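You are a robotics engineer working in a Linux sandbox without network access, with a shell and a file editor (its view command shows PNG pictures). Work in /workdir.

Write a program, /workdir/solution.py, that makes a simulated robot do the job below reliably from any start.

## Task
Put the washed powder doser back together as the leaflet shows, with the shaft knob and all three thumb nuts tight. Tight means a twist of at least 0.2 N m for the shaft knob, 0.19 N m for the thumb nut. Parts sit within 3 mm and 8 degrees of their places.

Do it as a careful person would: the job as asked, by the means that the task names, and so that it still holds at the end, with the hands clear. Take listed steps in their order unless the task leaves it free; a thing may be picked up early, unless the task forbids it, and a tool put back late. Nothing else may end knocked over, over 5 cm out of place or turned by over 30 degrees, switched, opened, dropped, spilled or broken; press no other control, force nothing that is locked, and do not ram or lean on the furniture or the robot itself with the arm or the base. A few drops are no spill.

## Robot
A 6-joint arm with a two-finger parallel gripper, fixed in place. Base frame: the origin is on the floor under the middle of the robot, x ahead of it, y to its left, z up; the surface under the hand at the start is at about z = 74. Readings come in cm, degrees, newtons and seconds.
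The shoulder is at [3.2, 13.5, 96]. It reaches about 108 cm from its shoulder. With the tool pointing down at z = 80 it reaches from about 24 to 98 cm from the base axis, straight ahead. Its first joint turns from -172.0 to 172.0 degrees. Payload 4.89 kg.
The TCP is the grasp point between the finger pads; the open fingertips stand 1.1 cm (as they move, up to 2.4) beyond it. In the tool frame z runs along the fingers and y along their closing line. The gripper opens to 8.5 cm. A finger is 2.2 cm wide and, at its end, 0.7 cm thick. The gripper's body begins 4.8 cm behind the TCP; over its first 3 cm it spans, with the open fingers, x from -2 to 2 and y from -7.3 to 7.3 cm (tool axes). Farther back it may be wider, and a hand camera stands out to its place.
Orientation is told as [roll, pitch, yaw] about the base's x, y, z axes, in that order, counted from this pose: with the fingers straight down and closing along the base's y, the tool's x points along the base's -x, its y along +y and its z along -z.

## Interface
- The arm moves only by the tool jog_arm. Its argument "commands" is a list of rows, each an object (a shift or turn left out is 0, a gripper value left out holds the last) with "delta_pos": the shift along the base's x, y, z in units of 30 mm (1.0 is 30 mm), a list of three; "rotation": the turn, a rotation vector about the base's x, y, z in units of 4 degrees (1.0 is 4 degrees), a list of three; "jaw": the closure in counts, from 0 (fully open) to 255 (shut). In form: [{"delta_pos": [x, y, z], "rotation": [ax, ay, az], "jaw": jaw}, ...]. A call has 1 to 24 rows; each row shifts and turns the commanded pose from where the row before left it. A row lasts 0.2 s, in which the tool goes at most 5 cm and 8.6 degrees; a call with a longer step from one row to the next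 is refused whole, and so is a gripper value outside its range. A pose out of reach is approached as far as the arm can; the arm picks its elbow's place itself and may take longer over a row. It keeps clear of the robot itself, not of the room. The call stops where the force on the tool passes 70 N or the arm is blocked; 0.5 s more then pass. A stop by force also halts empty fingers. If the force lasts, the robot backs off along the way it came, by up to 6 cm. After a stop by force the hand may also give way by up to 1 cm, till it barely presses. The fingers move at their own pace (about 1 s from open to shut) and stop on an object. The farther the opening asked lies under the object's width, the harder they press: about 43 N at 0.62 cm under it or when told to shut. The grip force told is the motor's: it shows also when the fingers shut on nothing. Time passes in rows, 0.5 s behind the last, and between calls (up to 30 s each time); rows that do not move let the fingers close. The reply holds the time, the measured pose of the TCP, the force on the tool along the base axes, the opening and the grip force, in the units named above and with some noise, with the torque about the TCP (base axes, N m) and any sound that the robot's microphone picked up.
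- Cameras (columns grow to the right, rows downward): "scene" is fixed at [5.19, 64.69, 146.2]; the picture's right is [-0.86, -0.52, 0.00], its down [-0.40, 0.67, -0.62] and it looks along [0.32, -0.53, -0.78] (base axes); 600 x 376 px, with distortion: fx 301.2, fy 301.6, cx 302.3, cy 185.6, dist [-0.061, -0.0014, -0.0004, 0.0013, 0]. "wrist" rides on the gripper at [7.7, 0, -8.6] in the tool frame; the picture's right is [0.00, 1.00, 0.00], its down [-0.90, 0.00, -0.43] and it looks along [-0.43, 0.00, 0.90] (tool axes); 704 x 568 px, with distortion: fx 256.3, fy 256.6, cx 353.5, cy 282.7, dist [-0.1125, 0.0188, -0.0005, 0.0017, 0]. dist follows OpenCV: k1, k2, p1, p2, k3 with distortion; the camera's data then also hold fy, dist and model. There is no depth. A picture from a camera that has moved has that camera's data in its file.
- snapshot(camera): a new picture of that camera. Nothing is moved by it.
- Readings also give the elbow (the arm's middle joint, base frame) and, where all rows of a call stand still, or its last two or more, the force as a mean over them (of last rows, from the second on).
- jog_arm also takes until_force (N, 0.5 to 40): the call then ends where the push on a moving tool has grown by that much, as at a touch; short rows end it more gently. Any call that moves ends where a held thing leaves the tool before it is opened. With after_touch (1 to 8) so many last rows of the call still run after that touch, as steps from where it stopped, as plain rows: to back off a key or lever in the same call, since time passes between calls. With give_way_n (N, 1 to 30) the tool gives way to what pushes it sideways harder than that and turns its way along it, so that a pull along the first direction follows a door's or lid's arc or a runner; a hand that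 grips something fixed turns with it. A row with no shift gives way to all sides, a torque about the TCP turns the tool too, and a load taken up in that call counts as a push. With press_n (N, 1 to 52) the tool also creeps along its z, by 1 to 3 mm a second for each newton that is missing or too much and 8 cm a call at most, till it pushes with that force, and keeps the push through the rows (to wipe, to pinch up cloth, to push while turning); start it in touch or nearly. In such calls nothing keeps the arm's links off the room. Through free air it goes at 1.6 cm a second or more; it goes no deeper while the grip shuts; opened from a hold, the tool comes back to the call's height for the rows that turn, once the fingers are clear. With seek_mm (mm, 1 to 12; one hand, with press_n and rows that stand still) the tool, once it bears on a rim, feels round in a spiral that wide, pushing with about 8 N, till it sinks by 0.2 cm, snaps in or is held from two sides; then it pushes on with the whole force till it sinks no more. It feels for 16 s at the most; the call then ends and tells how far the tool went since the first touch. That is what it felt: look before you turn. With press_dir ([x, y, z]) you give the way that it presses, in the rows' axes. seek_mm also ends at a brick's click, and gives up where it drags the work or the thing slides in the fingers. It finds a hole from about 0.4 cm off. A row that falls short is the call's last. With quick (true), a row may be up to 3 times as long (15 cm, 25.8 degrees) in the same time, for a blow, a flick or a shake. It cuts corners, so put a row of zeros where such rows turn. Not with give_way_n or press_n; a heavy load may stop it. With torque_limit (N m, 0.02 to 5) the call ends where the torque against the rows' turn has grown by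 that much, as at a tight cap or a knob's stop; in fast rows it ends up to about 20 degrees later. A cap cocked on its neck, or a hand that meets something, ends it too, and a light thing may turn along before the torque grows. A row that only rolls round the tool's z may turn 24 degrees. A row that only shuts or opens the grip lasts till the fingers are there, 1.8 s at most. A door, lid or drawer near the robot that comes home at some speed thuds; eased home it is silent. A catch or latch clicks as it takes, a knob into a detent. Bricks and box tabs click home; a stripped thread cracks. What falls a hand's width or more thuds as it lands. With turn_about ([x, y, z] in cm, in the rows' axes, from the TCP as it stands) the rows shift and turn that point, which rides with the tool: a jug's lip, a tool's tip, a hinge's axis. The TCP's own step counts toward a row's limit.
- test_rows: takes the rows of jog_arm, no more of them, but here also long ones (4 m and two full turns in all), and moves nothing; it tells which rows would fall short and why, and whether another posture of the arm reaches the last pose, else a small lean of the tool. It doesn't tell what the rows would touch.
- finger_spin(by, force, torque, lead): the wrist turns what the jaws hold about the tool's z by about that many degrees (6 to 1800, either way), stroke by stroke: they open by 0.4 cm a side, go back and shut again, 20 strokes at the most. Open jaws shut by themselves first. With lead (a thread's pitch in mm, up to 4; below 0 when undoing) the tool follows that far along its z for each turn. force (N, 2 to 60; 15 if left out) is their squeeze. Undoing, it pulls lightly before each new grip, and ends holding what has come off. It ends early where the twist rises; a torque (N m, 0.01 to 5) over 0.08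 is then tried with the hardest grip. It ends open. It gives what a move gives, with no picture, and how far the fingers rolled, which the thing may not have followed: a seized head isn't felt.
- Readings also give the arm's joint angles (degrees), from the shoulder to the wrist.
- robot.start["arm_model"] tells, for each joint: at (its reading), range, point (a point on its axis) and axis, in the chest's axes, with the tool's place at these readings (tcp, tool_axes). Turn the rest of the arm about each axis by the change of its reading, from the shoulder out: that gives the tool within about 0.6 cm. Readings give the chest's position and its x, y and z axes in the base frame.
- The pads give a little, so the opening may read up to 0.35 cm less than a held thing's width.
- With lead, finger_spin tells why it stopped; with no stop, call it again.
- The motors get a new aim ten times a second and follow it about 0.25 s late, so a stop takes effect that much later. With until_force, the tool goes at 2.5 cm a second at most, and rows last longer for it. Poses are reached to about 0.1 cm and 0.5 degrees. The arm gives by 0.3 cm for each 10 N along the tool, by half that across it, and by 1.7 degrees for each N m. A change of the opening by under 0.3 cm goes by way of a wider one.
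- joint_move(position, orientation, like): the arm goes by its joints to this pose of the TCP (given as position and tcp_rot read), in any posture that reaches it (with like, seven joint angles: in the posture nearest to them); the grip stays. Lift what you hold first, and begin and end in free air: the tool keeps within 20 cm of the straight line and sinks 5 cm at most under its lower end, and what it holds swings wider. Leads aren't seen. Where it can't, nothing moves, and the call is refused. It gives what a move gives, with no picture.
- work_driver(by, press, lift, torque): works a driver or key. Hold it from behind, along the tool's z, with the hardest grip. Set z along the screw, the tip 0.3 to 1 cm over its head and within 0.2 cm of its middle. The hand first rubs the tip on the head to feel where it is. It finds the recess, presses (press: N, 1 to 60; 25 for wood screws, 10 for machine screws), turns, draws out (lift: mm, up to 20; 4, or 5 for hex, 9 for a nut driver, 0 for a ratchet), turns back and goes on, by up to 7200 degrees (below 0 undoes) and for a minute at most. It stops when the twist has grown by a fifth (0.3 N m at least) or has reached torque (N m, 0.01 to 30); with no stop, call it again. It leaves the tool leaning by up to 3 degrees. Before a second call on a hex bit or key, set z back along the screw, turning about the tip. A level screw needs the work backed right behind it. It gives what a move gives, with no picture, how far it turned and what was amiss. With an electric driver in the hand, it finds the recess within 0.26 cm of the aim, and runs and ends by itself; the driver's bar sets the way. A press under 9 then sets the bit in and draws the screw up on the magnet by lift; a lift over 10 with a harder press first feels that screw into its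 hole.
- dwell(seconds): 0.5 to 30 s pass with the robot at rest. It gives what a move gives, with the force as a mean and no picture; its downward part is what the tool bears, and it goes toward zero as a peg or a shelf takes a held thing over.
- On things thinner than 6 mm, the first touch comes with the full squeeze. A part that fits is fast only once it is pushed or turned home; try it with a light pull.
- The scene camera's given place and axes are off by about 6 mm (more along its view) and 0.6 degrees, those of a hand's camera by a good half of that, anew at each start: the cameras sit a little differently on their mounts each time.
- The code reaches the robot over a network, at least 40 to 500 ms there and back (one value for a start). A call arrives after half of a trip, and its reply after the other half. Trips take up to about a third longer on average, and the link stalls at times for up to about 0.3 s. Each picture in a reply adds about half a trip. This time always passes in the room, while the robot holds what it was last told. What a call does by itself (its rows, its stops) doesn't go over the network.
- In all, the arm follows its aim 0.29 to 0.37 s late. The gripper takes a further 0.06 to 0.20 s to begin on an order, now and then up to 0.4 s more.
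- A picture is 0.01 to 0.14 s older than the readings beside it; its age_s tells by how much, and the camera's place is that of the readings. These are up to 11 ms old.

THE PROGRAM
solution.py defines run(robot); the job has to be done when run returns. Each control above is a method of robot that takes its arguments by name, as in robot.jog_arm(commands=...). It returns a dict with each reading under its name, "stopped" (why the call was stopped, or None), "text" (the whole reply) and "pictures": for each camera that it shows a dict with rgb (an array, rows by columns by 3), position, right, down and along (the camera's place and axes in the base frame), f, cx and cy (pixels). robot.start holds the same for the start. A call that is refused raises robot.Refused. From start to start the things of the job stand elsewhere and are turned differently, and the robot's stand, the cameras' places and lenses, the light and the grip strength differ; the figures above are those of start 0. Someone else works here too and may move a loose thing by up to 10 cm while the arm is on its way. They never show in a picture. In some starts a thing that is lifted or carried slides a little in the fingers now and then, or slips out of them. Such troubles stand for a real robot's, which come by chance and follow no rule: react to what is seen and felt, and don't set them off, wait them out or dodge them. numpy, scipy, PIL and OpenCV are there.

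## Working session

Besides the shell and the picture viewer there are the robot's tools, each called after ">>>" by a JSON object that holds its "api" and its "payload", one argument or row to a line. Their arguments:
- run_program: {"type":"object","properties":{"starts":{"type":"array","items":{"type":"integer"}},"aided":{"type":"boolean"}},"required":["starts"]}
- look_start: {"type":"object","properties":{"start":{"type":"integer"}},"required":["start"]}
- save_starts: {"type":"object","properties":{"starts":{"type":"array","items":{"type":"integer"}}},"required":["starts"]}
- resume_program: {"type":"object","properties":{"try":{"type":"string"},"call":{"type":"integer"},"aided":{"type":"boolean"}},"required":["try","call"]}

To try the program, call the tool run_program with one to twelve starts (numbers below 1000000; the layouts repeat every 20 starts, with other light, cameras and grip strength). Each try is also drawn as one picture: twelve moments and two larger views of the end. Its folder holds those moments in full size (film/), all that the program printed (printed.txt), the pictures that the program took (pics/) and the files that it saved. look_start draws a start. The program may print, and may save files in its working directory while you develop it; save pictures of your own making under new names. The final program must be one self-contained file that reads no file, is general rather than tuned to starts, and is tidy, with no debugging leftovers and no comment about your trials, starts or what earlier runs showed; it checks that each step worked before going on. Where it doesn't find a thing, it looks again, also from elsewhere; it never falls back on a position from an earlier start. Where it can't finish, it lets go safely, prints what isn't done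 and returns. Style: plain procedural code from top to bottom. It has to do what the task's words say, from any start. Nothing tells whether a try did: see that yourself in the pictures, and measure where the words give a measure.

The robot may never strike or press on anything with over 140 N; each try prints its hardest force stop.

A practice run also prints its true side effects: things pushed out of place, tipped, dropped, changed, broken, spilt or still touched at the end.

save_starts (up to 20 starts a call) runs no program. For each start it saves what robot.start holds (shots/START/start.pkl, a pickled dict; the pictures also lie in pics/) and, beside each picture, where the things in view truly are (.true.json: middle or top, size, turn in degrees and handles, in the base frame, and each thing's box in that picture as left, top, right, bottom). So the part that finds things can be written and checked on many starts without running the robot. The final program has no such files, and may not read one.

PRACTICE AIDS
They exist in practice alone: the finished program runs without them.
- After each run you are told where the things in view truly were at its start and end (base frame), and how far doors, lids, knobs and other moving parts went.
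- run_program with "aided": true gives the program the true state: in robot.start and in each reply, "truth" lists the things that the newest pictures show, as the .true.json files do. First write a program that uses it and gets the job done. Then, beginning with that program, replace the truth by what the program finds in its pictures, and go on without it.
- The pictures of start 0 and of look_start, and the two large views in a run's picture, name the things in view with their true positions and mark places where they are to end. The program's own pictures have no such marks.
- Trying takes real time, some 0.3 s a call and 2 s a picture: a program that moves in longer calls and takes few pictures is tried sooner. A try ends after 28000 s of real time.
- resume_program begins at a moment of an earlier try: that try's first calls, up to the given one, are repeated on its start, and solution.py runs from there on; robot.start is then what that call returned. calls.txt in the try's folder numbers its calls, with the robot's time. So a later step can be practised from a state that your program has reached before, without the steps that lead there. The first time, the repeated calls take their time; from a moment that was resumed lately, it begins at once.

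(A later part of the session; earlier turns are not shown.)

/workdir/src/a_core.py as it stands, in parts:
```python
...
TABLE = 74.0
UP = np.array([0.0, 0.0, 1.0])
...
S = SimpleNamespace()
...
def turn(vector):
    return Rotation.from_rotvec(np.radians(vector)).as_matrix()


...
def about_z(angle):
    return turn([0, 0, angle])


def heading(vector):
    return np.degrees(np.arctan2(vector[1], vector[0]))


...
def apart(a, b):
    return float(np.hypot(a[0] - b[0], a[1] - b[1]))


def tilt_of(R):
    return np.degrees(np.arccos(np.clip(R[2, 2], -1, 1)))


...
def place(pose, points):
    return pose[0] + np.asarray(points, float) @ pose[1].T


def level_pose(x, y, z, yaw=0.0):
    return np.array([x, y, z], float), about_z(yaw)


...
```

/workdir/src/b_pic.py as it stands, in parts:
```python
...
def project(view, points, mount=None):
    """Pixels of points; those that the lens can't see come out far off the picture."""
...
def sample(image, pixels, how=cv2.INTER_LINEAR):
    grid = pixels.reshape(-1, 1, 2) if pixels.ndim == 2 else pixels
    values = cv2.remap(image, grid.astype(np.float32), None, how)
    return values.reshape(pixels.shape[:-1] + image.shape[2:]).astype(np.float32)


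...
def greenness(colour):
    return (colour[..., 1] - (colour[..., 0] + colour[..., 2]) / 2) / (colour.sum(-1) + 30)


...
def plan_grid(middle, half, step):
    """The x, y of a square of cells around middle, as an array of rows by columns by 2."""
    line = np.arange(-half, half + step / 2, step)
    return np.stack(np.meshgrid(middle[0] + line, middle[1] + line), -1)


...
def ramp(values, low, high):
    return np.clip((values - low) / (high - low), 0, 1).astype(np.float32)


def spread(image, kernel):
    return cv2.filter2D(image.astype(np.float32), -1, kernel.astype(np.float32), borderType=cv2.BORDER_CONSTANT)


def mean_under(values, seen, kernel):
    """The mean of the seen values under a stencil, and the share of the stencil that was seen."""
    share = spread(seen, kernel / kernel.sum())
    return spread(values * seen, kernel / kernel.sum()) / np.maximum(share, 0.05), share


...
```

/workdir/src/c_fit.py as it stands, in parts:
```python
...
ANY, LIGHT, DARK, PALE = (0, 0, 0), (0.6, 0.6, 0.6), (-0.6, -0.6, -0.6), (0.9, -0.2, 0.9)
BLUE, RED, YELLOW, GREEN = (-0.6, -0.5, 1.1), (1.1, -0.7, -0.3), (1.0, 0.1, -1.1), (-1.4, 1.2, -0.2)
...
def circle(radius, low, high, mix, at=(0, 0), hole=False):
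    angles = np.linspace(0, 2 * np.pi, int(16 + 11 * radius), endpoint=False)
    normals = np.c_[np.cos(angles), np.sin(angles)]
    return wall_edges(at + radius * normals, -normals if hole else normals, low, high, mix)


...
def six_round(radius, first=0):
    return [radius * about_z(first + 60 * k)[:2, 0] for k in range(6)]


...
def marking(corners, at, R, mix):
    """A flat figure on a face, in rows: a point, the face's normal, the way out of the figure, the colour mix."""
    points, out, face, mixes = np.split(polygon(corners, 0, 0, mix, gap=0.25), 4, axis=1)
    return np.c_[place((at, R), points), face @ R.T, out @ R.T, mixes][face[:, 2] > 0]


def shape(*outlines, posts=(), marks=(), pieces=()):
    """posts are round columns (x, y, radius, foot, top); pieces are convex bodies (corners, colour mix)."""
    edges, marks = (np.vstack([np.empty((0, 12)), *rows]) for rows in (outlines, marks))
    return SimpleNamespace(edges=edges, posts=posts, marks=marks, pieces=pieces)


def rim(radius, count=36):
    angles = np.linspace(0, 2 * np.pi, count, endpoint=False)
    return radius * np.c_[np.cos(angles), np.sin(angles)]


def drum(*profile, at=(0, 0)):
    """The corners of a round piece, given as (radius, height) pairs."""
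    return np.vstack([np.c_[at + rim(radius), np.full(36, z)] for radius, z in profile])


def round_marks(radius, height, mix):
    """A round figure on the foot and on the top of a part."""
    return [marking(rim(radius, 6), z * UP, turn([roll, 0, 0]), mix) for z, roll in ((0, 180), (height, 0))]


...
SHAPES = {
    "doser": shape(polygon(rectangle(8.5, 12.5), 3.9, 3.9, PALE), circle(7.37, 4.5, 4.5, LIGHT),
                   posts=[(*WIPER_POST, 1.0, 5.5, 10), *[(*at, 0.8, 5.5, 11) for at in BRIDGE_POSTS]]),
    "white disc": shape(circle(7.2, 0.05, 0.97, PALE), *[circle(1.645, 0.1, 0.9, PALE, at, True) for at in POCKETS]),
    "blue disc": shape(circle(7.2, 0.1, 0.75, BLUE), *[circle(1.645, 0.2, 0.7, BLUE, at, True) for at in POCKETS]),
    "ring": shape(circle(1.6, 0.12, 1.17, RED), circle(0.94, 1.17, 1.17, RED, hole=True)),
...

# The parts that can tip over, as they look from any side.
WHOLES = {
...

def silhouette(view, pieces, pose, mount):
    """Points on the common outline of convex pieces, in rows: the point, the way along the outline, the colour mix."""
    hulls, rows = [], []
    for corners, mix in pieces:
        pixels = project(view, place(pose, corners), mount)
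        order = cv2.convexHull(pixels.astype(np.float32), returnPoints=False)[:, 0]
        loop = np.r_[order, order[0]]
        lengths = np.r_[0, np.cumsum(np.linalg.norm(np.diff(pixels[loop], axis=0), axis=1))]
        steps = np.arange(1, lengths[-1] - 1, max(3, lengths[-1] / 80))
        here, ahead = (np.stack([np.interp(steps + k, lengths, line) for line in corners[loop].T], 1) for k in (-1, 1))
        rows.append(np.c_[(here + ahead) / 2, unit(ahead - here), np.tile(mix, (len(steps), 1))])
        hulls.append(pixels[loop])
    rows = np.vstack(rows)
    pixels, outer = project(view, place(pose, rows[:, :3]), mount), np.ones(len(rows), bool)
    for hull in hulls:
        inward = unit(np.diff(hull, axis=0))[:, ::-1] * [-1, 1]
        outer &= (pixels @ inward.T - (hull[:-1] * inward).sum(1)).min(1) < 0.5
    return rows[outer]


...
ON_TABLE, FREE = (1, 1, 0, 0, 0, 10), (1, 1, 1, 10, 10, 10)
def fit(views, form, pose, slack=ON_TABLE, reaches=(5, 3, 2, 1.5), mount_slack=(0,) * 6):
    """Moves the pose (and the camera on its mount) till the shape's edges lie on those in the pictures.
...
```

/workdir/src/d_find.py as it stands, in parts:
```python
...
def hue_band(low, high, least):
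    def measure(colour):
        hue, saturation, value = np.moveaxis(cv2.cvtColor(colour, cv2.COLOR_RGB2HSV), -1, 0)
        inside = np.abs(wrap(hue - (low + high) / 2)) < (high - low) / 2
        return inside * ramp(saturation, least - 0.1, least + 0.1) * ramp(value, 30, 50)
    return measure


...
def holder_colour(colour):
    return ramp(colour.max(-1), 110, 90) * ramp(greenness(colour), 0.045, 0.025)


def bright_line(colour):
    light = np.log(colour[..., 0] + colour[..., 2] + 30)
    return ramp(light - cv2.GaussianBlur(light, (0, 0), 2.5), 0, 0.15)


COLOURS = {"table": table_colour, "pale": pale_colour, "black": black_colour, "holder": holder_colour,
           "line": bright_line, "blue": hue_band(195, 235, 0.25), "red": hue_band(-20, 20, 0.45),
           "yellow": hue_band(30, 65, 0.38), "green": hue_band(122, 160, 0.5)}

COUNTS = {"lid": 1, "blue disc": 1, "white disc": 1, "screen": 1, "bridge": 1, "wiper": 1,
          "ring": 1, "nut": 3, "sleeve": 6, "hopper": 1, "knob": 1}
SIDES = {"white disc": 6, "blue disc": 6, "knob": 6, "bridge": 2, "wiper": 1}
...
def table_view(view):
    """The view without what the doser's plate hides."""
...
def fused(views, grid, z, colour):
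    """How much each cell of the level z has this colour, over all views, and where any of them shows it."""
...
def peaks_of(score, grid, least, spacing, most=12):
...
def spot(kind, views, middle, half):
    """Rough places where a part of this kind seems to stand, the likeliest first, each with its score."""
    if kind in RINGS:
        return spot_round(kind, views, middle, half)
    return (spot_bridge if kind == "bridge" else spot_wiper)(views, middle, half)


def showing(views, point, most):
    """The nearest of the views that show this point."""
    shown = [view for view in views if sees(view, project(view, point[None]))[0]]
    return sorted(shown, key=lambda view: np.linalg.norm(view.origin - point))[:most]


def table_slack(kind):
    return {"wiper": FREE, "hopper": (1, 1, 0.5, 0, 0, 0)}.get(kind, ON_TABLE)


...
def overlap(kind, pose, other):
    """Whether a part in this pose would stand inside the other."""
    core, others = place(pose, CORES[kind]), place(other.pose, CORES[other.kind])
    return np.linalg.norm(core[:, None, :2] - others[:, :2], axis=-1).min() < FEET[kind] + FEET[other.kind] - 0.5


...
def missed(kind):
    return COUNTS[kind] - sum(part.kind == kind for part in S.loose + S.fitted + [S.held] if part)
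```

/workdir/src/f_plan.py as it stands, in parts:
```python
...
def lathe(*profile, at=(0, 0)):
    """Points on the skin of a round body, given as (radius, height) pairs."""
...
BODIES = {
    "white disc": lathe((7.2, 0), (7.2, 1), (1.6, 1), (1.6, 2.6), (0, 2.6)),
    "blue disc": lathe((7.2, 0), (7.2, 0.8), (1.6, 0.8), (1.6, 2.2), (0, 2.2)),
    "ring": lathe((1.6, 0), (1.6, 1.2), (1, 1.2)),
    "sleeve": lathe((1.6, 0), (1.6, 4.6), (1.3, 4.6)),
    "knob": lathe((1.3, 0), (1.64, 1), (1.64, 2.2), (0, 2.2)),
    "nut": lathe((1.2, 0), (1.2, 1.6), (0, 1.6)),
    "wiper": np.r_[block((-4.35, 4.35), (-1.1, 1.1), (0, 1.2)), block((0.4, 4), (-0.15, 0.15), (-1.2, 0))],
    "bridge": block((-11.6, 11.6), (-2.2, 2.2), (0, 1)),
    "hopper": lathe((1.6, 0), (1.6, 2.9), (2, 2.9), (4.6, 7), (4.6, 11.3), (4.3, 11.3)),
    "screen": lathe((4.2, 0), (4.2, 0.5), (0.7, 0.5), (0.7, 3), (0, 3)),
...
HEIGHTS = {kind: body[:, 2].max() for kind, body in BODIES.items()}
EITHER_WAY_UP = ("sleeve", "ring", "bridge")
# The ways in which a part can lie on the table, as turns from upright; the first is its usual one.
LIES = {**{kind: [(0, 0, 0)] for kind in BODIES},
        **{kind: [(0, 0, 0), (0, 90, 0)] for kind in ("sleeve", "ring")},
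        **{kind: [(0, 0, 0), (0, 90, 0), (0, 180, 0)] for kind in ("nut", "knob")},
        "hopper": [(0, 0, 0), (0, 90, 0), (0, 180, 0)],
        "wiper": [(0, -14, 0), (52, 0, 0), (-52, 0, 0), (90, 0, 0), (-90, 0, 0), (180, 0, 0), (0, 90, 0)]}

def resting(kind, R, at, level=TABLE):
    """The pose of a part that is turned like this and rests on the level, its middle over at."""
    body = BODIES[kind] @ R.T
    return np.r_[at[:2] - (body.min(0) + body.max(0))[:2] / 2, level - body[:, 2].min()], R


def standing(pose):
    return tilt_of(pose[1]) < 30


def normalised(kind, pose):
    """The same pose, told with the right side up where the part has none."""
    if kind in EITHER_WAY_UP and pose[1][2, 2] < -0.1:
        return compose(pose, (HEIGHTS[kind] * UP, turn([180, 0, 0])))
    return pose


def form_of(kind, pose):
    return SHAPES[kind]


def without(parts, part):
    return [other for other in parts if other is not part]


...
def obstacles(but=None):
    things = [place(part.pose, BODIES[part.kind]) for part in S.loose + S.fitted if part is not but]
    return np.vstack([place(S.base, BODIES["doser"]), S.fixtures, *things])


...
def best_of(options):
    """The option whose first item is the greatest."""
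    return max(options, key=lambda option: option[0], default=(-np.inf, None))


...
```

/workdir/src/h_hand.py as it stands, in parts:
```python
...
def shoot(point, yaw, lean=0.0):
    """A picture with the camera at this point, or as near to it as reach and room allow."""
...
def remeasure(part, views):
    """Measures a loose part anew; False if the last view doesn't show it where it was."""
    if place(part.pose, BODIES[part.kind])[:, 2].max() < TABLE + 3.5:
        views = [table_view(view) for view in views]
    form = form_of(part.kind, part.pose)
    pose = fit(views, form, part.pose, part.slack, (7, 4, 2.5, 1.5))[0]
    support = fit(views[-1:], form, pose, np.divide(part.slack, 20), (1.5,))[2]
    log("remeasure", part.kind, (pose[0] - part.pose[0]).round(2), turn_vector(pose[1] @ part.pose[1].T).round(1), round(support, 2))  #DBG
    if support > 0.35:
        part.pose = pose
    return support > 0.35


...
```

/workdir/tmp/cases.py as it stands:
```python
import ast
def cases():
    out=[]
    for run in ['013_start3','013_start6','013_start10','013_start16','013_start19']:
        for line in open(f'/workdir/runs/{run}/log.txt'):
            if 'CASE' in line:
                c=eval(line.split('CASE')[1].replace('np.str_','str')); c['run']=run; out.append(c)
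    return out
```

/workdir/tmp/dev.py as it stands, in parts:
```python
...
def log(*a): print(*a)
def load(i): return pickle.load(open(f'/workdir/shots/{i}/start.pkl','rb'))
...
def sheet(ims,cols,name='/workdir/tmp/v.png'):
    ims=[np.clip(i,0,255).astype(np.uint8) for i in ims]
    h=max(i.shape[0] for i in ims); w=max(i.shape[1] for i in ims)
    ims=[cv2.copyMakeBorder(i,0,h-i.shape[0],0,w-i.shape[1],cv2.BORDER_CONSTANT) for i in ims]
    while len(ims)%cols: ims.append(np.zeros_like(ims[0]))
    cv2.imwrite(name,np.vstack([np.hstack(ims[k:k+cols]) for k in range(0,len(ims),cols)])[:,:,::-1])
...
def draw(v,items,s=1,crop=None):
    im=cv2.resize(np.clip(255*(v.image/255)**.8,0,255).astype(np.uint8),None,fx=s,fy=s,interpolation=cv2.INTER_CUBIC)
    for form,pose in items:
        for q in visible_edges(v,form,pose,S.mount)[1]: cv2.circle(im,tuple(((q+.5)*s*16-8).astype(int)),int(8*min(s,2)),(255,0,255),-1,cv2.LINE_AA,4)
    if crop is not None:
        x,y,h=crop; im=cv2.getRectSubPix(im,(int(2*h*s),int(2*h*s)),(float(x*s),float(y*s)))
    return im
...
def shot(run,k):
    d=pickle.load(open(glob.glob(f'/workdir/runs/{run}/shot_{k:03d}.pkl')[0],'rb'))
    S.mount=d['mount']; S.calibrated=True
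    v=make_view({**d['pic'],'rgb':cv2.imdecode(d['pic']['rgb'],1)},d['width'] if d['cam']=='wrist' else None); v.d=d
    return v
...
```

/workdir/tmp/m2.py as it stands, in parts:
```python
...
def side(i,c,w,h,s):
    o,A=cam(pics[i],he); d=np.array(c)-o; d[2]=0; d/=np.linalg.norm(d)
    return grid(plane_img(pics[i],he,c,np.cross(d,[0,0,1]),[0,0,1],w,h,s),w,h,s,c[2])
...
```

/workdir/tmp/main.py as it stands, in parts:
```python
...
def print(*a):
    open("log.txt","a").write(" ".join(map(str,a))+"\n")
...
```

```bash
cd /workdir; python3 - <<'E'
p='src/c_fit.py'; s=open(p).read()
a=s.index('# The parts that can tip over'); b=s.index('def silhouette')
s=s[:a]+'''# The parts as they look from any side.
WHOLES = {
    **SHAPES,
    "sleeve": shape(pieces=[(drum((1.6, 0), (1.6, 4.6)), ANY)],
                    marks=round_marks(1.6, 4.6, LIGHT) + round_marks(1.37, 4.6, DARK)),
    "ring": shape(pieces=[(drum((1.6, 0.03), (1.6, 1.17)), RED)]),
    "nut": shape(pieces=[(drum((1.21, 0.46), (1.21, 1.6)), YELLOW), (drum((0.87, 0), (0.87, 0.5)), YELLOW)],
                 marks=round_marks(0.5, 1.6, DARK)),
    "knob": shape(pieces=[(drum((1.4, 0), (1.4, 0.8)), ANY), (drum((1.36, 0.8), (1.36, 2.1)), DARK),
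                          *[(drum((0.4, 0.95), (0.4, 2.05), at=at), DARK) for at in six_round(1.24)]],
                  marks=round_marks(1.44, 2.2, LIGHT)[:1]),
    "hopper": shape(pieces=[(drum((1.6, 0), (1.6, 2.9)), ANY), (drum((2.05, 2.7), (2.05, 3.2)), ANY),
                            (drum((1.56, 3.2), (4.45, 7.1), (4.45, 11)), ANY), (drum((4.6, 10.9), (4.6, 11.2)), ANY)],
                    marks=round_marks(4.28, 11.3, DARK)[1:]),
}


'''+s[b:]
s=s.replace('''    return [marking(rim(radius, 6), z * UP, turn([roll, 0, 0]), mix) for z, roll in ((0, 180), (height, 0))]''',
'''    corners = rim(radius, int(6 + 9 * radius))
    return [marking(corners, z * UP, turn([roll, 0, 0]), mix) for z, roll in ((0, 180), (height, 0))]''')
open(p,'w').write(s)

p='src/d_find.py'; s=open(p).read()
s=s.replace('''def bright_line(colour):''','''def plain_colour(colour):
    return ramp(greenness(colour), 0.045, 0.025)


def bright_line(colour):''')
s=s.replace('''    return ramp(colour.max(-1), 110, 90) * ramp(greenness(colour), 0.045, 0.025)
''','''    return ramp(colour.max(-1), 110, 90) * plain_colour(colour)
''')
s=s.replace('''"holder": holder_colour,
           "line": bright_line, "blue": hue_band(195, 235, 0.25), "red": hue_band(-20, 20, 0.45),
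           "yellow": hue_band(30, 65, 0.38), "green": hue_band(122, 160, 0.5)}''','''"holder": holder_colour,
           "plain": plain_colour, "line": bright_line, "blue": hue_band(195, 235, 0.25),
           "red": hue_band(-20, 20, 0.45), "yellow": hue_band(30, 65, 0.38), "green": hue_band(122, 160, 0.5)}''')
open(p,'w').write(s)

p='src/f_plan.py'; s=open(p).read()
a=s.index('LIES = {'); b=s.index('def resting')
s=s[:a]+'''LIES = {**{kind: [(0, 0, 0), (0, 14, 0)] for kind in BODIES},
        **{kind: [(0, 0, 0), (0, 90, 0)] for kind in ("sleeve", "ring")},
        "nut": [(0, 0, 0), (0, 50, 0), (0, 90, 0), (0, 180, 0)],
        "knob": [(0, 0, 0), (0, 75, 0), (0, 180, 0)],
        "hopper": [(0, 0, 0), (0, 67, 0), (0, 90, 0), (0, 180, 0)],
        "wiper": [(0, -14, 0), (52, 0, 0), (-52, 0, 0), (90, 0, 0), (-90, 0, 0), (180, 0, 0), (0, 90, 0)]}
MIDDLES = {kind: (body.min(0) + body.max(0)) / 2 for kind, body in BODIES.items()}


'''+s[b:]
s=s.replace('''def form_of(kind, pose):
    return SHAPES[kind]
''','''def form_of(part):
    return (SHAPES if standing(part.pose) else WHOLES)[part.kind]


def middle_of(part):
    return place(part.pose, MIDDLES[part.kind])
''')
s=s.replace('''    "knob": lathe((1.3, 0), (1.64, 1), (1.64, 2.2), (0, 2.2)),
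    "nut": lathe((1.2, 0), (1.2, 1.6), (0, 1.6)),''','''    "knob": lathe((1.4, 0), (1.64, 0.9), (1.64, 2.2), (0, 2.2)),
    "nut": lathe((0.87, 0), (1.2, 0.45), (1.2, 1.6), (0, 1.6)),''')
s=s.replace('''lathe((1.6, 0), (1.6, 2.9), (2, 2.9), (4.6, 7), (4.6, 11.3), (4.3, 11.3))''','''lathe((1.6, 0), (1.6, 2.8), (2, 2.9), (4.5, 7.1), (4.6, 11.3), (4.3, 11.3))''')
open(p,'w').write(s)

p='src/h_hand.py'; s=open(p).read()
s=s.replace("form = form_of(part.kind, part.pose)","form = form_of(part)")
open(p,'w').write(s)
E
cat > src/j_search.py <<'E'
# ---------------------------------------------------------------- looking for what has moved or fallen

# For each part: a colour that it has however it lies, and the radius of the patch that it makes.
PATCHES = {"white disc": ("plain", 6), "blue disc": ("blue", 6), "ring": ("red", 1), "sleeve": ("plain", 1.6),
           "knob": ("plain", 1.3), "wiper": ("green", 1), "nut": ("yellow", 1), "bridge": ("plain", 2),
           "hopper": ("plain", 4), "screen": ("plain", 3.6), "lid": ("yellow", 4)}


def tour():
    """Pictures of the whole table."""
    stations = (-20, -45), (2, -45), (2, -15), (-20, -15), (-20, 15), (-20, 42), (0, 42), (0, 15)
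    return [shoot(place(S.base, (u, v, 32)), heading(S.base[1][:, 0])) for u, v in stations]


def forget_moved(views):
    """Strikes the loose parts off that these views should show and don't."""
    views = [table_view(view) for view in views]
    for part in list(S.loose):
        shown = [view for view in showing(views, middle_of(part), 3) if apart(view.origin, part.pose[0]) < 32]
        if shown and max(fit([view], form_of(part), part.pose, (0.1,) * 3 + (1,) * 3, (2, 1.5))[2]
                         for view in shown) < 0.3:
            log("gone", part.kind, part.pose[0].round(1))  #DBG
            S.loose = without(S.loose, part)


def blind_to(view, points):
    """The view without the places where it shows these points."""
    free = view.free.copy()
    for pixel, distance in zip(project(view, points).astype(int), np.linalg.norm(points - view.origin, axis=1)):
        cv2.circle(free, (int(pixel[0]), int(pixel[1])), int(2 + 0.5 * view.focal[0] / max(distance, 5)), 0, -1)
    return SimpleNamespace(**{**vars(view), "free": free})


def strange_patches(kind, views, middle, half):
    """Places where something has this part's colour and isn't one of the known things, the likeliest first."""
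    colour, radius = PATCHES[kind]
    alike = [place(part.pose, BODIES[part.kind]) for part in S.loose + S.fitted if PATCHES[part.kind][0] == colour]
    known = obstacles() if colour == "plain" else np.vstack([S.fixtures[S.fixtures[:, 2] > TABLE + 3.7], *alike])
    views, grid = [blind_to(view, known) for view in views], plan_grid(middle, half, 0.4)
    far = np.linalg.norm(plan_grid((0, 0), 0.4 * round(radius * 3.5 + 7), 0.4), axis=-1)
    levels, scores = TABLE + min(radius, HEIGHTS[kind] / 2) + np.array([0, 1.5, 3, 4.5, 6.5]), []
    for z in levels:
        values, seen = fused(views, grid, z, colour)
        inside, share = mean_under(values, seen, far < radius)
        around = spread(values, far > 1.4 * radius + 1) / (far > 1.4 * radius + 1).sum()
        scores.append((inside - around) * ramp(share, 0.2, 0.9) - 0.02 * (z - levels[0]))
    score = np.max(scores, 0) * (S.table.find_simplex(grid) >= 0)
    return [np.r_[grid[cell], levels[np.argmax(scores, 0)[cell]]]
            for _, cell in peaks_of(score, grid, 0.3, max(3, 1.5 * radius), 5)]


def recognise(kind, views, point):
    """How a part lies that is seen near this point: the support that the pictures give it, and its pose."""
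    def tried(R, centre, slack):
        pose, _, support, _ = fit(views, WHOLES[kind], (centre - R @ MIDDLES[kind], R), slack, (9, 6, 3.5, 2, 1.5))
        gap = place(pose, BODIES[kind])[:, 2].min() - TABLE
        return support - 0.3 * np.clip(gap - 0.15, 0, 0.3) - 0.5 * max(0, -gap - 0.15), pose

    options = []
    for lie in LIES[kind]:
        for yaw in range(0, 360, 24) if lie[1] % 180 or kind in ("wiper", "bridge") else (0, 20, 40):
            R = about_z(yaw) @ turn(lie)
            lowest = place(resting(kind, R, point), MIDDLES[kind])[2]
            options.append(tried(R, np.r_[point[:2], lowest if point[2] < lowest + 1 else point[2]], (2, 2, 1, 20, 20, 20)))
    for _, pose in sorted(options, key=lambda option: -option[0])[:3]:
        turns = [(0, 0, 0), (180, 0, 0)] + [(0, 0, 20), (0, 0, 40)] * (SIDES.get(kind) == 6)
        for roll in turns + [(90, 0, 0), (-90, 0, 0), (0, 0, 180), (0, 180, 0)] * (kind == "wiper"):
            options.append(tried(pose[1] @ turn(roll), place(pose, MIDDLES[kind]), FREE))
    support, pose = best_of(options)
    log("recognise", kind, point.round(1), "->", place(pose, MIDDLES[kind]).round(1), "tilt", round(tilt_of(pose[1])), round(support, 2))  #DBG
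    return support, normalised(kind, pose)


def note_loose(kind, pose):
    """Notes a loose part, unless it is one that is known already."""
    part = SimpleNamespace(kind=kind, pose=pose, slack=FREE)
    if tilt_of(pose[1]) < 6 and abs(pose[0][2] - TABLE) < 0.3 and kind != "wiper":
        part.pose, part.slack = level_pose(*pose[0][:2], TABLE, heading(pose[1][:, 0])), table_slack(kind)
    if all(np.linalg.norm(middle_of(part) - middle_of(other)) > 1.5 for other in S.loose + S.fitted):
        S.loose.append(part)


def hunt(kind, views, middle, half):
    """Looks closely at all that these views show of a part that is missed, till it is found."""
    upright = [pose[0] + MIDDLES[kind] for _, pose in spot(kind, views, middle, half)
               if not any(overlap(kind, pose, part) for part in S.loose + S.fitted)]
    options, points = [], []
    for point in upright[:3] + strange_patches(kind, views, middle, half):
        if all(np.linalg.norm(point - other) > 0.7 for other in points) and best_of(options)[0] < 0.7:
            options, points = options + [recognise(kind, showing(views, point, 3), point)], points + [point]
    for support, pose in sorted(options, key=lambda option: -option[0])[:3]:
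        if support > 0.35 and missed(kind):
            point = place(pose, MIDDLES[kind])
            support, pose = recognise(kind, views_around(point, 16 + 1.5 * PATCHES[kind][1]), point)
            if support > 0.45:
                note_loose(kind, pose)


def look_again(views, middle, half):
    """Brings the list of loose parts up to date by these views."""
    forget_moved(views)
    for kind in COUNTS:
        if missed(kind):
            hunt(kind, views, middle, half)
    log("missed", {kind: missed(kind) for kind in COUNTS if missed(kind)})  #DBG
E
cat > tmp/t22.py <<'E'
exec(open('/workdir/tmp/dev.py').read()); exec(open('/workdir/tmp/cases.py').read())
C=cases()
ids=list(map(int,sys.argv[1:])) or range(len(C))
for i in ids:
    c=C[i]; kind=c['kind']; t=c['t']
    f=max([g for g in glob.glob(f"runs/{c['run']}/state_*.pkl") if int(g.split('_')[-1][:-4])<c['call']],key=lambda g:int(g.split('_')[-1][:-4]))
    vars(S).update(pickle.load(open(f,'rb'))); S.held=None
    vs=[shot(c['run'],c['first']+k) for k in range(6)]
    calls=[]
    def views_around(point,h,sides=None):
        calls.append(point); return vs[3:]
    L=[]; log=lambda *a: L.append(' '.join(map(str,a)))
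    n=len(S.loose); t0=time.time(); hunt(kind,vs[:3],np.array(c['focus']),36)
    new=S.loose[n:]
    r=[((middle_of(p)-t['centre']).round(2),round(tilt_of(p.pose[1])),p.slack==FREE) for p in new]
    ok=len(new)>=1 and np.abs(r[0][0]).max()<.3 and (abs(r[0][1]-t['tilt'])<8 or kind in EITHER_WAY_UP and abs(180-r[0][1]-t['tilt'])<8)
    print(i,kind,t['tilt'],'OK' if ok else 'BAD',r,[l.split()[-1] for l in L],len(calls),f'{time.time()-t0:.1f}s',flush=True)
    if not ok: print('    true',t['centre'],'focus',c['focus'],*L,sep='\n      ')
E
(python3 tmp/t22.py $(seq 0 2 46) > tmp/o1.txt 2>&1 & python3 tmp/t22.py $(seq 1 2 46) > tmp/o2.txt 2>&1; wait); cat tmp/o1.txt tmp/o2.txt
```

```text
0 sleeve 90 OK [(array([-0.08, -0.05,  0.03]), 90, True)] ['0.29', '0.31', '0.69', '0.33', '0.23', '0.72'] 1 5.1s
2 knob 0 OK [(array([0.03, 0.01, 0.  ]), 0, False)] ['0.86', '0.82'] 1 7.0s
4 wiper 90 OK [(array([0.03, 0.03, 0.12]), 88, True)] ['0.79', '0.68'] 1 10.8s
6 sleeve 90 OK [(array([-0.05,  0.02,  0.08]), 91, True)] ['0.52', '1.0', '0.85'] 1 4.9s
8 screen 3 OK [(array([ 0.01,  0.07, -0.2 ]), 0, False)] ['1.0', '1.0'] 1 3.9s
10 sleeve 90 OK [(array([-0.02,  0.01,  0.02]), 90, True)] ['0.24', '0.29', '0.96', '0.81'] 1 5.2s
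12 ring 90 OK [(array([-0.03, -0.03,  0.02]), 90, True)] ['0.98', '1.0'] 1 3.3s
Traceback (most recent call last):
  File "/workdir/tmp/t22.py", line 13, in <module>
    n=len(S.loose); t0=time.time(); hunt(kind,vs[:3],np.array(c['focus']),36)
                                    ~~~~^^^^^^^^^^^^^^^^^^^^^^^^^^^^^^^^^^^^^
  File "/workdir/tmp/cat.py", line 1443, in hunt
    support, pose = recognise(kind, views_around(point, 16 + 1.5 * PATCHES[kind][1]), point)
                    ~~~~~~~~~^^^^^^^^^^^^^^^^^^^^^^^^^^^^^^^^^^^^^^^^^^^^^^^^^^^^^^^^^^^^^^^
  File "/workdir/tmp/cat.py", line 1413, in recognise
    options.append(tried(R, np.r_[point[:2], lowest if point[2] < lowest + 1 else point[2]], (2, 2, 1, 20, 20, 20)))
                   ~~~~~^^^^^^^^^^^^^^^^^^^^^^^^^^^^^^^^^^^^^^^^^^^^^^^^^^^^^^^^^^^^^^^^^^^^^^^^^^^^^^^^^^^^^^^^^^^
  File "/workdir/tmp/cat.py", line 1404, in tried
    pose, _, support, _ = fit(views, WHOLES[kind], (centre - R @ MIDDLES[kind], R), slack, (9, 6, 3.5, 2, 1.5))
                          ~~~^^^^^^^^^^^^^^^^^^^^^^^^^^^^^^^^^^^^^^^^^^^^^^^^^^^^^^^^^^^^^^^^^^^^^^^^^^^^^^^^^^
  File "/workdir/tmp/cat.py", line 452, in fit
    points, pixels, across, mix = visible_edges(view, form, nudged(pose, state), S.mount + state[6:12])
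                                  ~~~~~~~~~~~~~^^^^^^^^^^^^^^^^^^^^^^^^^^^^^^^^^^^^^^^^^^^^^^^^^^^^^^^^
  File "/workdir/tmp/cat.py", line 409, in visible_edges
    seen = sees(view, pixels)
  File "/workdir/tmp/cat.py", line 150, in sees
    return sample(view.free, pixels) > 252
           ~~~~~~^^^^^^^^^^^^^^^^^^^
  File "/workdir/tmp/cat.py", line 145, in sample
    values = cv2.remap(image, grid.astype(np.float32), None, how)
cv2.error: OpenCV(4.12.0) /io/opencv/modules/imgproc/src/imgwarp.cpp:1703: error: (-215:Assertion failed) !_map1.empty() in function 'remap'

1 nut 50 OK [(array([0.  , 0.07, 0.08]), 51, True)] ['0.78', '0.61'] 1 3.9s
3 ring 0 OK [(array([-0.02, -0.01,  0.03]), 2, True)] ['0.77', '0.8'] 1 2.8s
5 sleeve 90 OK [(array([0.02, 0.02, 0.05]), 90, True)] ['0.56', '0.29', '0.92', '0.82'] 1 5.3s
7 hopper 67 BAD [] ['0.24', '0.23', '0.27', '0.3', '0.26', '0.31'] 0 9.7s
    true
      [38.1, -79.8, 77.7]
      focus
      [56.4, -39.1, 74.0]
      recognise hopper [ 60.9 -12.4  79.6] -> [ 60.5 -12.3  79.7] tilt 105 0.24
      recognise hopper [41.2 -5.9 78. ] -> [41.2 -6.8 78.2] tilt 63 0.23
      recognise hopper [ 22.8 -30.7  81. ] -> [ 22.  -31.7  80.3] tilt 92 0.27
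      recognise hopper [ 23.6 -36.7  84.5] -> [ 22.7 -35.7  84.6] tilt 97 0.3
      recognise hopper [ 33.2 -71.5  84.5] -> [ 32.9 -71.7  84.1] tilt 69 0.26
      recognise hopper [ 23.2 -24.7  78. ] -> [ 23.3 -26.4  78.7] tilt 88 0.31
9 bridge 0 BAD [] ['0.21', '0.1', '0.39', '0.21', '0.12', '0.15', '0.41'] 1 13.5s
    true
      [49.9, -15.7, 74.5]
      focus
      [56.5, -21.0, 74.0]
      recognise bridge [ 91.5 -21.   74.5] -> [ 92.8 -21.   77.2] tilt 165 0.21
      recognise bridge [ 32.9 -55.   74.5] -> [ 32.6 -54.7  77.3] tilt 15 0.1
      recognise bridge [54.9 -9.8 74.5] -> [55.5 -8.9 74.6] tilt 1 0.39
      recognise bridge [ 44.5 -37.8  74.5] -> [ 44.  -39.2  75.9] tilt 162 0.21
      recognise bridge [ 44.9 -21.4  74.5] -> [ 45.1 -22.3  77. ] tilt 12 0.12
      recognise bridge [ 35.7 -52.6  79. ] -> [ 35.9 -51.6  80. ] tilt 150 0.15
      recognise bridge [55.5 -8.9 74.6] -> [55.6 -8.9 74.5] tilt 1 0.41
11 knob 180 OK [(array([ 0.02, -0.01, -0.04]), 179, True)] ['0.55', '0.49', '0.27', '0.43', '0.26', '0.68', '0.56', '0.25', '0.8'] 1 13.8s
13 wiper 90 OK [(array([ 0.02, -0.04,  0.04]), 89, True)] ['0.67', '0.77', '0.6'] 1 9.8s
15 sleeve 0 BAD [] ['0.45', '0.31', '0.35', '0.4', '0.35', '0.39', '-0.09', '0.3'] 3 5.7s
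    true
      [71.5, 5.2, 76.3]
      focus
      [70.0, 0.5, 74.0]
      recognise sleeve [84.4 35.3 75.6] -> [84.  35.5 76. ] tilt 76 0.45
      recognise sleeve [105.2  -2.7  75.6] -> [104.9  -3.5  76. ] tilt 79 0.31
      recognise sleeve [81.2 34.9 77.1] -> [82.2 34.1 77.6] tilt 74 0.35
      recognise sleeve [ 35.2 -11.5  80.1] -> [ 33.1 -12.3  80.3] tilt 110 0.4
      recognise sleeve [83.2 32.5 77.1] -> [82.9 33.9 77.3] tilt 96 0.35
      recognise sleeve [84.  35.5 76. ] -> [84.6 35.1 75.7] tilt 86 0.39
      recognise sleeve [ 33.1 -12.3  80.3] -> [ 33.1 -12.3  80.3] tilt 0 -0.09
      recognise sleeve [82.2 34.1 77.6] -> [82.3 33.  77.6] tilt 75 0.3
17 hopper 0 OK [(array([ 0.  , -0.03,  0.05]), 0, False)] ['0.88', '0.94'] 1 6.9s
19 screen 0 OK [(array([-0.07,  0.01,  0.  ]), 0, False)] ['0.89', '0.99'] 1 2.6s
21 nut 0 OK [(array([0.01, 0.03, 0.  ]), 0, False)] ['0.86', '0.84'] 1 4.4s
23 ring 0 OK [(array([-0.05,  0.02,  0.  ]), 0, False)] ['0.91', '0.97'] 1 2.6s
25 sleeve 90 OK [(array([ 0.04, -0.05,  0.03]), 89, True)] ['0.29', '0.88', '0.82'] 1 4.1s
27 lid 0 OK [(array([-0.01,  0.04,  0.05]), 0, False)] ['1.0', '1.0'] 1 2.3s
29 sleeve 90 BAD [] ['0.32', '0.3', '0.23', '0.29', '0.24'] 0 4.8s
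    true
      [-92.4, 116.8, 1.6]
      focus
      [48.2, -12.0, 74.0]
      recognise sleeve [ 37.8 -13.2  82.1] -> [ 38.  -13.   82.1] tilt 78 0.32
      recognise sleeve [ 16.2 -33.2  80.1] -> [ 17.8 -32.1  82.2] tilt 60 0.3
      recognise sleeve [ 19.4 -32.   82.1] -> [ 19.2 -32.   82.3] tilt 78 0.23
      recognise sleeve [ 75.4 -34.8  75.6] -> [ 77.  -34.9  75.8] tilt 77 0.29
      recognise sleeve [ 82.6 -46.4  77.1] -> [ 83.8 -44.9  77.5] tilt 94 0.24
31 wiper 51 OK [(array([ 0.  , -0.04, -0.09]), 47, True)] ['0.84', '0.78'] 1 9.3s
33 nut 90 BAD [(array([-2.19, 23.05,  0.14]), 107, True)] ['0.93', '0.76'] 1 4.5s
    true
      [74.7, -16.7, 75.2]
      focus
      [70.2, -19.2, 74.0]
      recognise nut [72.7  6.8 74.8] -> [72.8  7.  74.9] tilt 175 0.93
      recognise nut [72.8  7.  74.9] -> [72.5  6.3 75.3] tilt 107 0.76
35 hopper 67 BAD [] ['0.18', '0.22', '0.17', '0.23', '0.22'] 0 9.4s
    true
      [66.1, -43.8, 77.6]
      focus
      [60.5, -36.6, 74.0]
      recognise hopper [43.7 -3.4 78. ] -> [44.2 -3.5 78. ] tilt 65 0.18
      recognise hopper [ 27.3 -20.2  78. ] -> [ 27.3 -23.   77.9] tilt 72 0.22
      recognise hopper [ 74.9 -69.4  78. ] -> [ 75.8 -69.   78.1] tilt 58 0.17
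      recognise hopper [ 26.9 -26.6  81. ] -> [ 26.5 -26.7  80.6] tilt 167 0.23
      recognise hopper [ 27.3 -32.6  84.5] -> [ 27.3 -33.5  85.4] tilt 82 0.22
Traceback (most recent call last):
  File "/workdir/tmp/t22.py", line 13, in <module>
    n=len(S.loose); t0=time.time(); hunt(kind,vs[:3],np.array(c['focus']),36)
                                    ~~~~^^^^^^^^^^^^^^^^^^^^^^^^^^^^^^^^^^^^^
  File "/workdir/tmp/cat.py", line 1443, in hunt
    support, pose = recognise(kind, views_around(point, 16 + 1.5 * PATCHES[kind][1]), point)
                    ~~~~~~~~~^^^^^^^^^^^^^^^^^^^^^^^^^^^^^^^^^^^^^^^^^^^^^^^^^^^^^^^^^^^^^^^
  File "/workdir/tmp/cat.py", line 1413, in recognise
    options.append(tried(R, np.r_[point[:2], lowest if point[2] < lowest + 1 else point[2]], (2, 2, 1, 20, 20, 20)))
                   ~~~~~^^^^^^^^^^^^^^^^^^^^^^^^^^^^^^^^^^^^^^^^^^^^^^^^^^^^^^^^^^^^^^^^^^^^^^^^^^^^^^^^^^^^^^^^^^^
  File "/workdir/tmp/cat.py", line 1404, in tried
    pose, _, support, _ = fit(views, WHOLES[kind], (centre - R @ MIDDLES[kind], R), slack, (9, 6, 3.5, 2, 1.5))
                          ~~~^^^^^^^^^^^^^^^^^^^^^^^^^^^^^^^^^^^^^^^^^^^^^^^^^^^^^^^^^^^^^^^^^^^^^^^^^^^^^^^^^^
  File "/workdir/tmp/cat.py", line 452, in fit
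    points, pixels, across, mix = visible_edges(view, form, nudged(pose, state), S.mount + state[6:12])
                                  ~~~~~~~~~~~~~^^^^^^^^^^^^^^^^^^^^^^^^^^^^^^^^^^^^^^^^^^^^^^^^^^^^^^^^
  File "/workdir/tmp/cat.py", line 409, in visible_edges
    seen = sees(view, pixels)
  File "/workdir/tmp/cat.py", line 150, in sees
    return sample(view.free, pixels) > 252
           ~~~~~~^^^^^^^^^^^^^^^^^^^
  File "/workdir/tmp/cat.py", line 145, in sample
    values = cv2.remap(image, grid.astype(np.float32), None, how)
cv2.error: OpenCV(4.12.0) /io/opencv/modules/imgproc/src/imgwarp.cpp:1703: error: (-215:Assertion failed) !_map1.empty() in function 'remap'
```

```bash
cd /workdir; python3 - <<'E'
p='src/b_pic.py'; s=open(p).read()
s=s.replace('''    return sample(view.free, pixels) > 252
''','''    return sample(view.free, pixels) > 252 if len(pixels) else np.zeros(0, bool)
''')
open(p,'w').write(s)
E
cat > tmp/t23.py <<'E'
exec(open('/workdir/tmp/dev.py').read()); exec(open('/workdir/tmp/cases.py').read())
C=cases(); ims=[]
for i in map(int,sys.argv[1:]):
    c=C[i]; kind=c['kind']; t=c['t']
    f=max([g for g in glob.glob(f"runs/{c['run']}/state_*.pkl") if int(g.split('_')[-1][:-4])<c['call']],key=lambda g:int(g.split('_')[-1][:-4]))
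    vars(S).update(pickle.load(open(f,'rb'))); S.held=None
    vs=[shot(c['run'],c['first']+k) for k in range(3)]
    print(i,kind,t['centre'],[(round(s,2),p[0].round(1),[q.kind for q in S.loose if overlap(kind,p,q)]) for s,p in spot(kind,vs,np.array(c['focus']),36)])
    for v in vs:
        b=blind_to(v,obstacles()); im=draw(v,[]); im[b.free==0]=im[b.free==0]*[1,.6,1]; im=np.ascontiguousarray(im)
        cv2.circle(im,tuple(project(v,np.array(t['centre'])).astype(int)),4,(255,0,0),-1); ims.append(im[:400,92:612])
sheet(ims,3)
E
python3 tmp/t23.py 9 15 35
```

```text
9 bridge [49.9, -15.7, 74.5] [(0.83, array([ 50. , -15.5,  74. ]), ['sleeve']), (0.51, array([ 91.5, -21. ,  74. ]), []), (0.45, array([ 44.5, -22. ,  74. ]), ['blue disc', 'sleeve'])]
15 sleeve [71.5, 5.2, 76.3] [(0.79, array([71.5,  5.1, 74. ]), ['ring']), (0.68, array([82.9, 13.8, 74. ]), ['sleeve']), (0.68, array([71.8, -4. , 74. ]), ['sleeve']), (0.68, array([80.5, -5.2, 74. ]), ['sleeve']), (0.37, array([53.6,  1.2, 74. ]), ['white disc']), (0.35, array([61. ,  0.2, 74. ]), ['white disc']), (0.31, array([57.7,  2.7, 74. ]), ['white disc']), (0.3, array([ 45.8, -12.6,  74. ]), ['bridge'])]
35 hopper [66.1, -43.8, 77.6] [(0.21, array([58.5, -9.3, 74. ]), ['bridge'])]
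```

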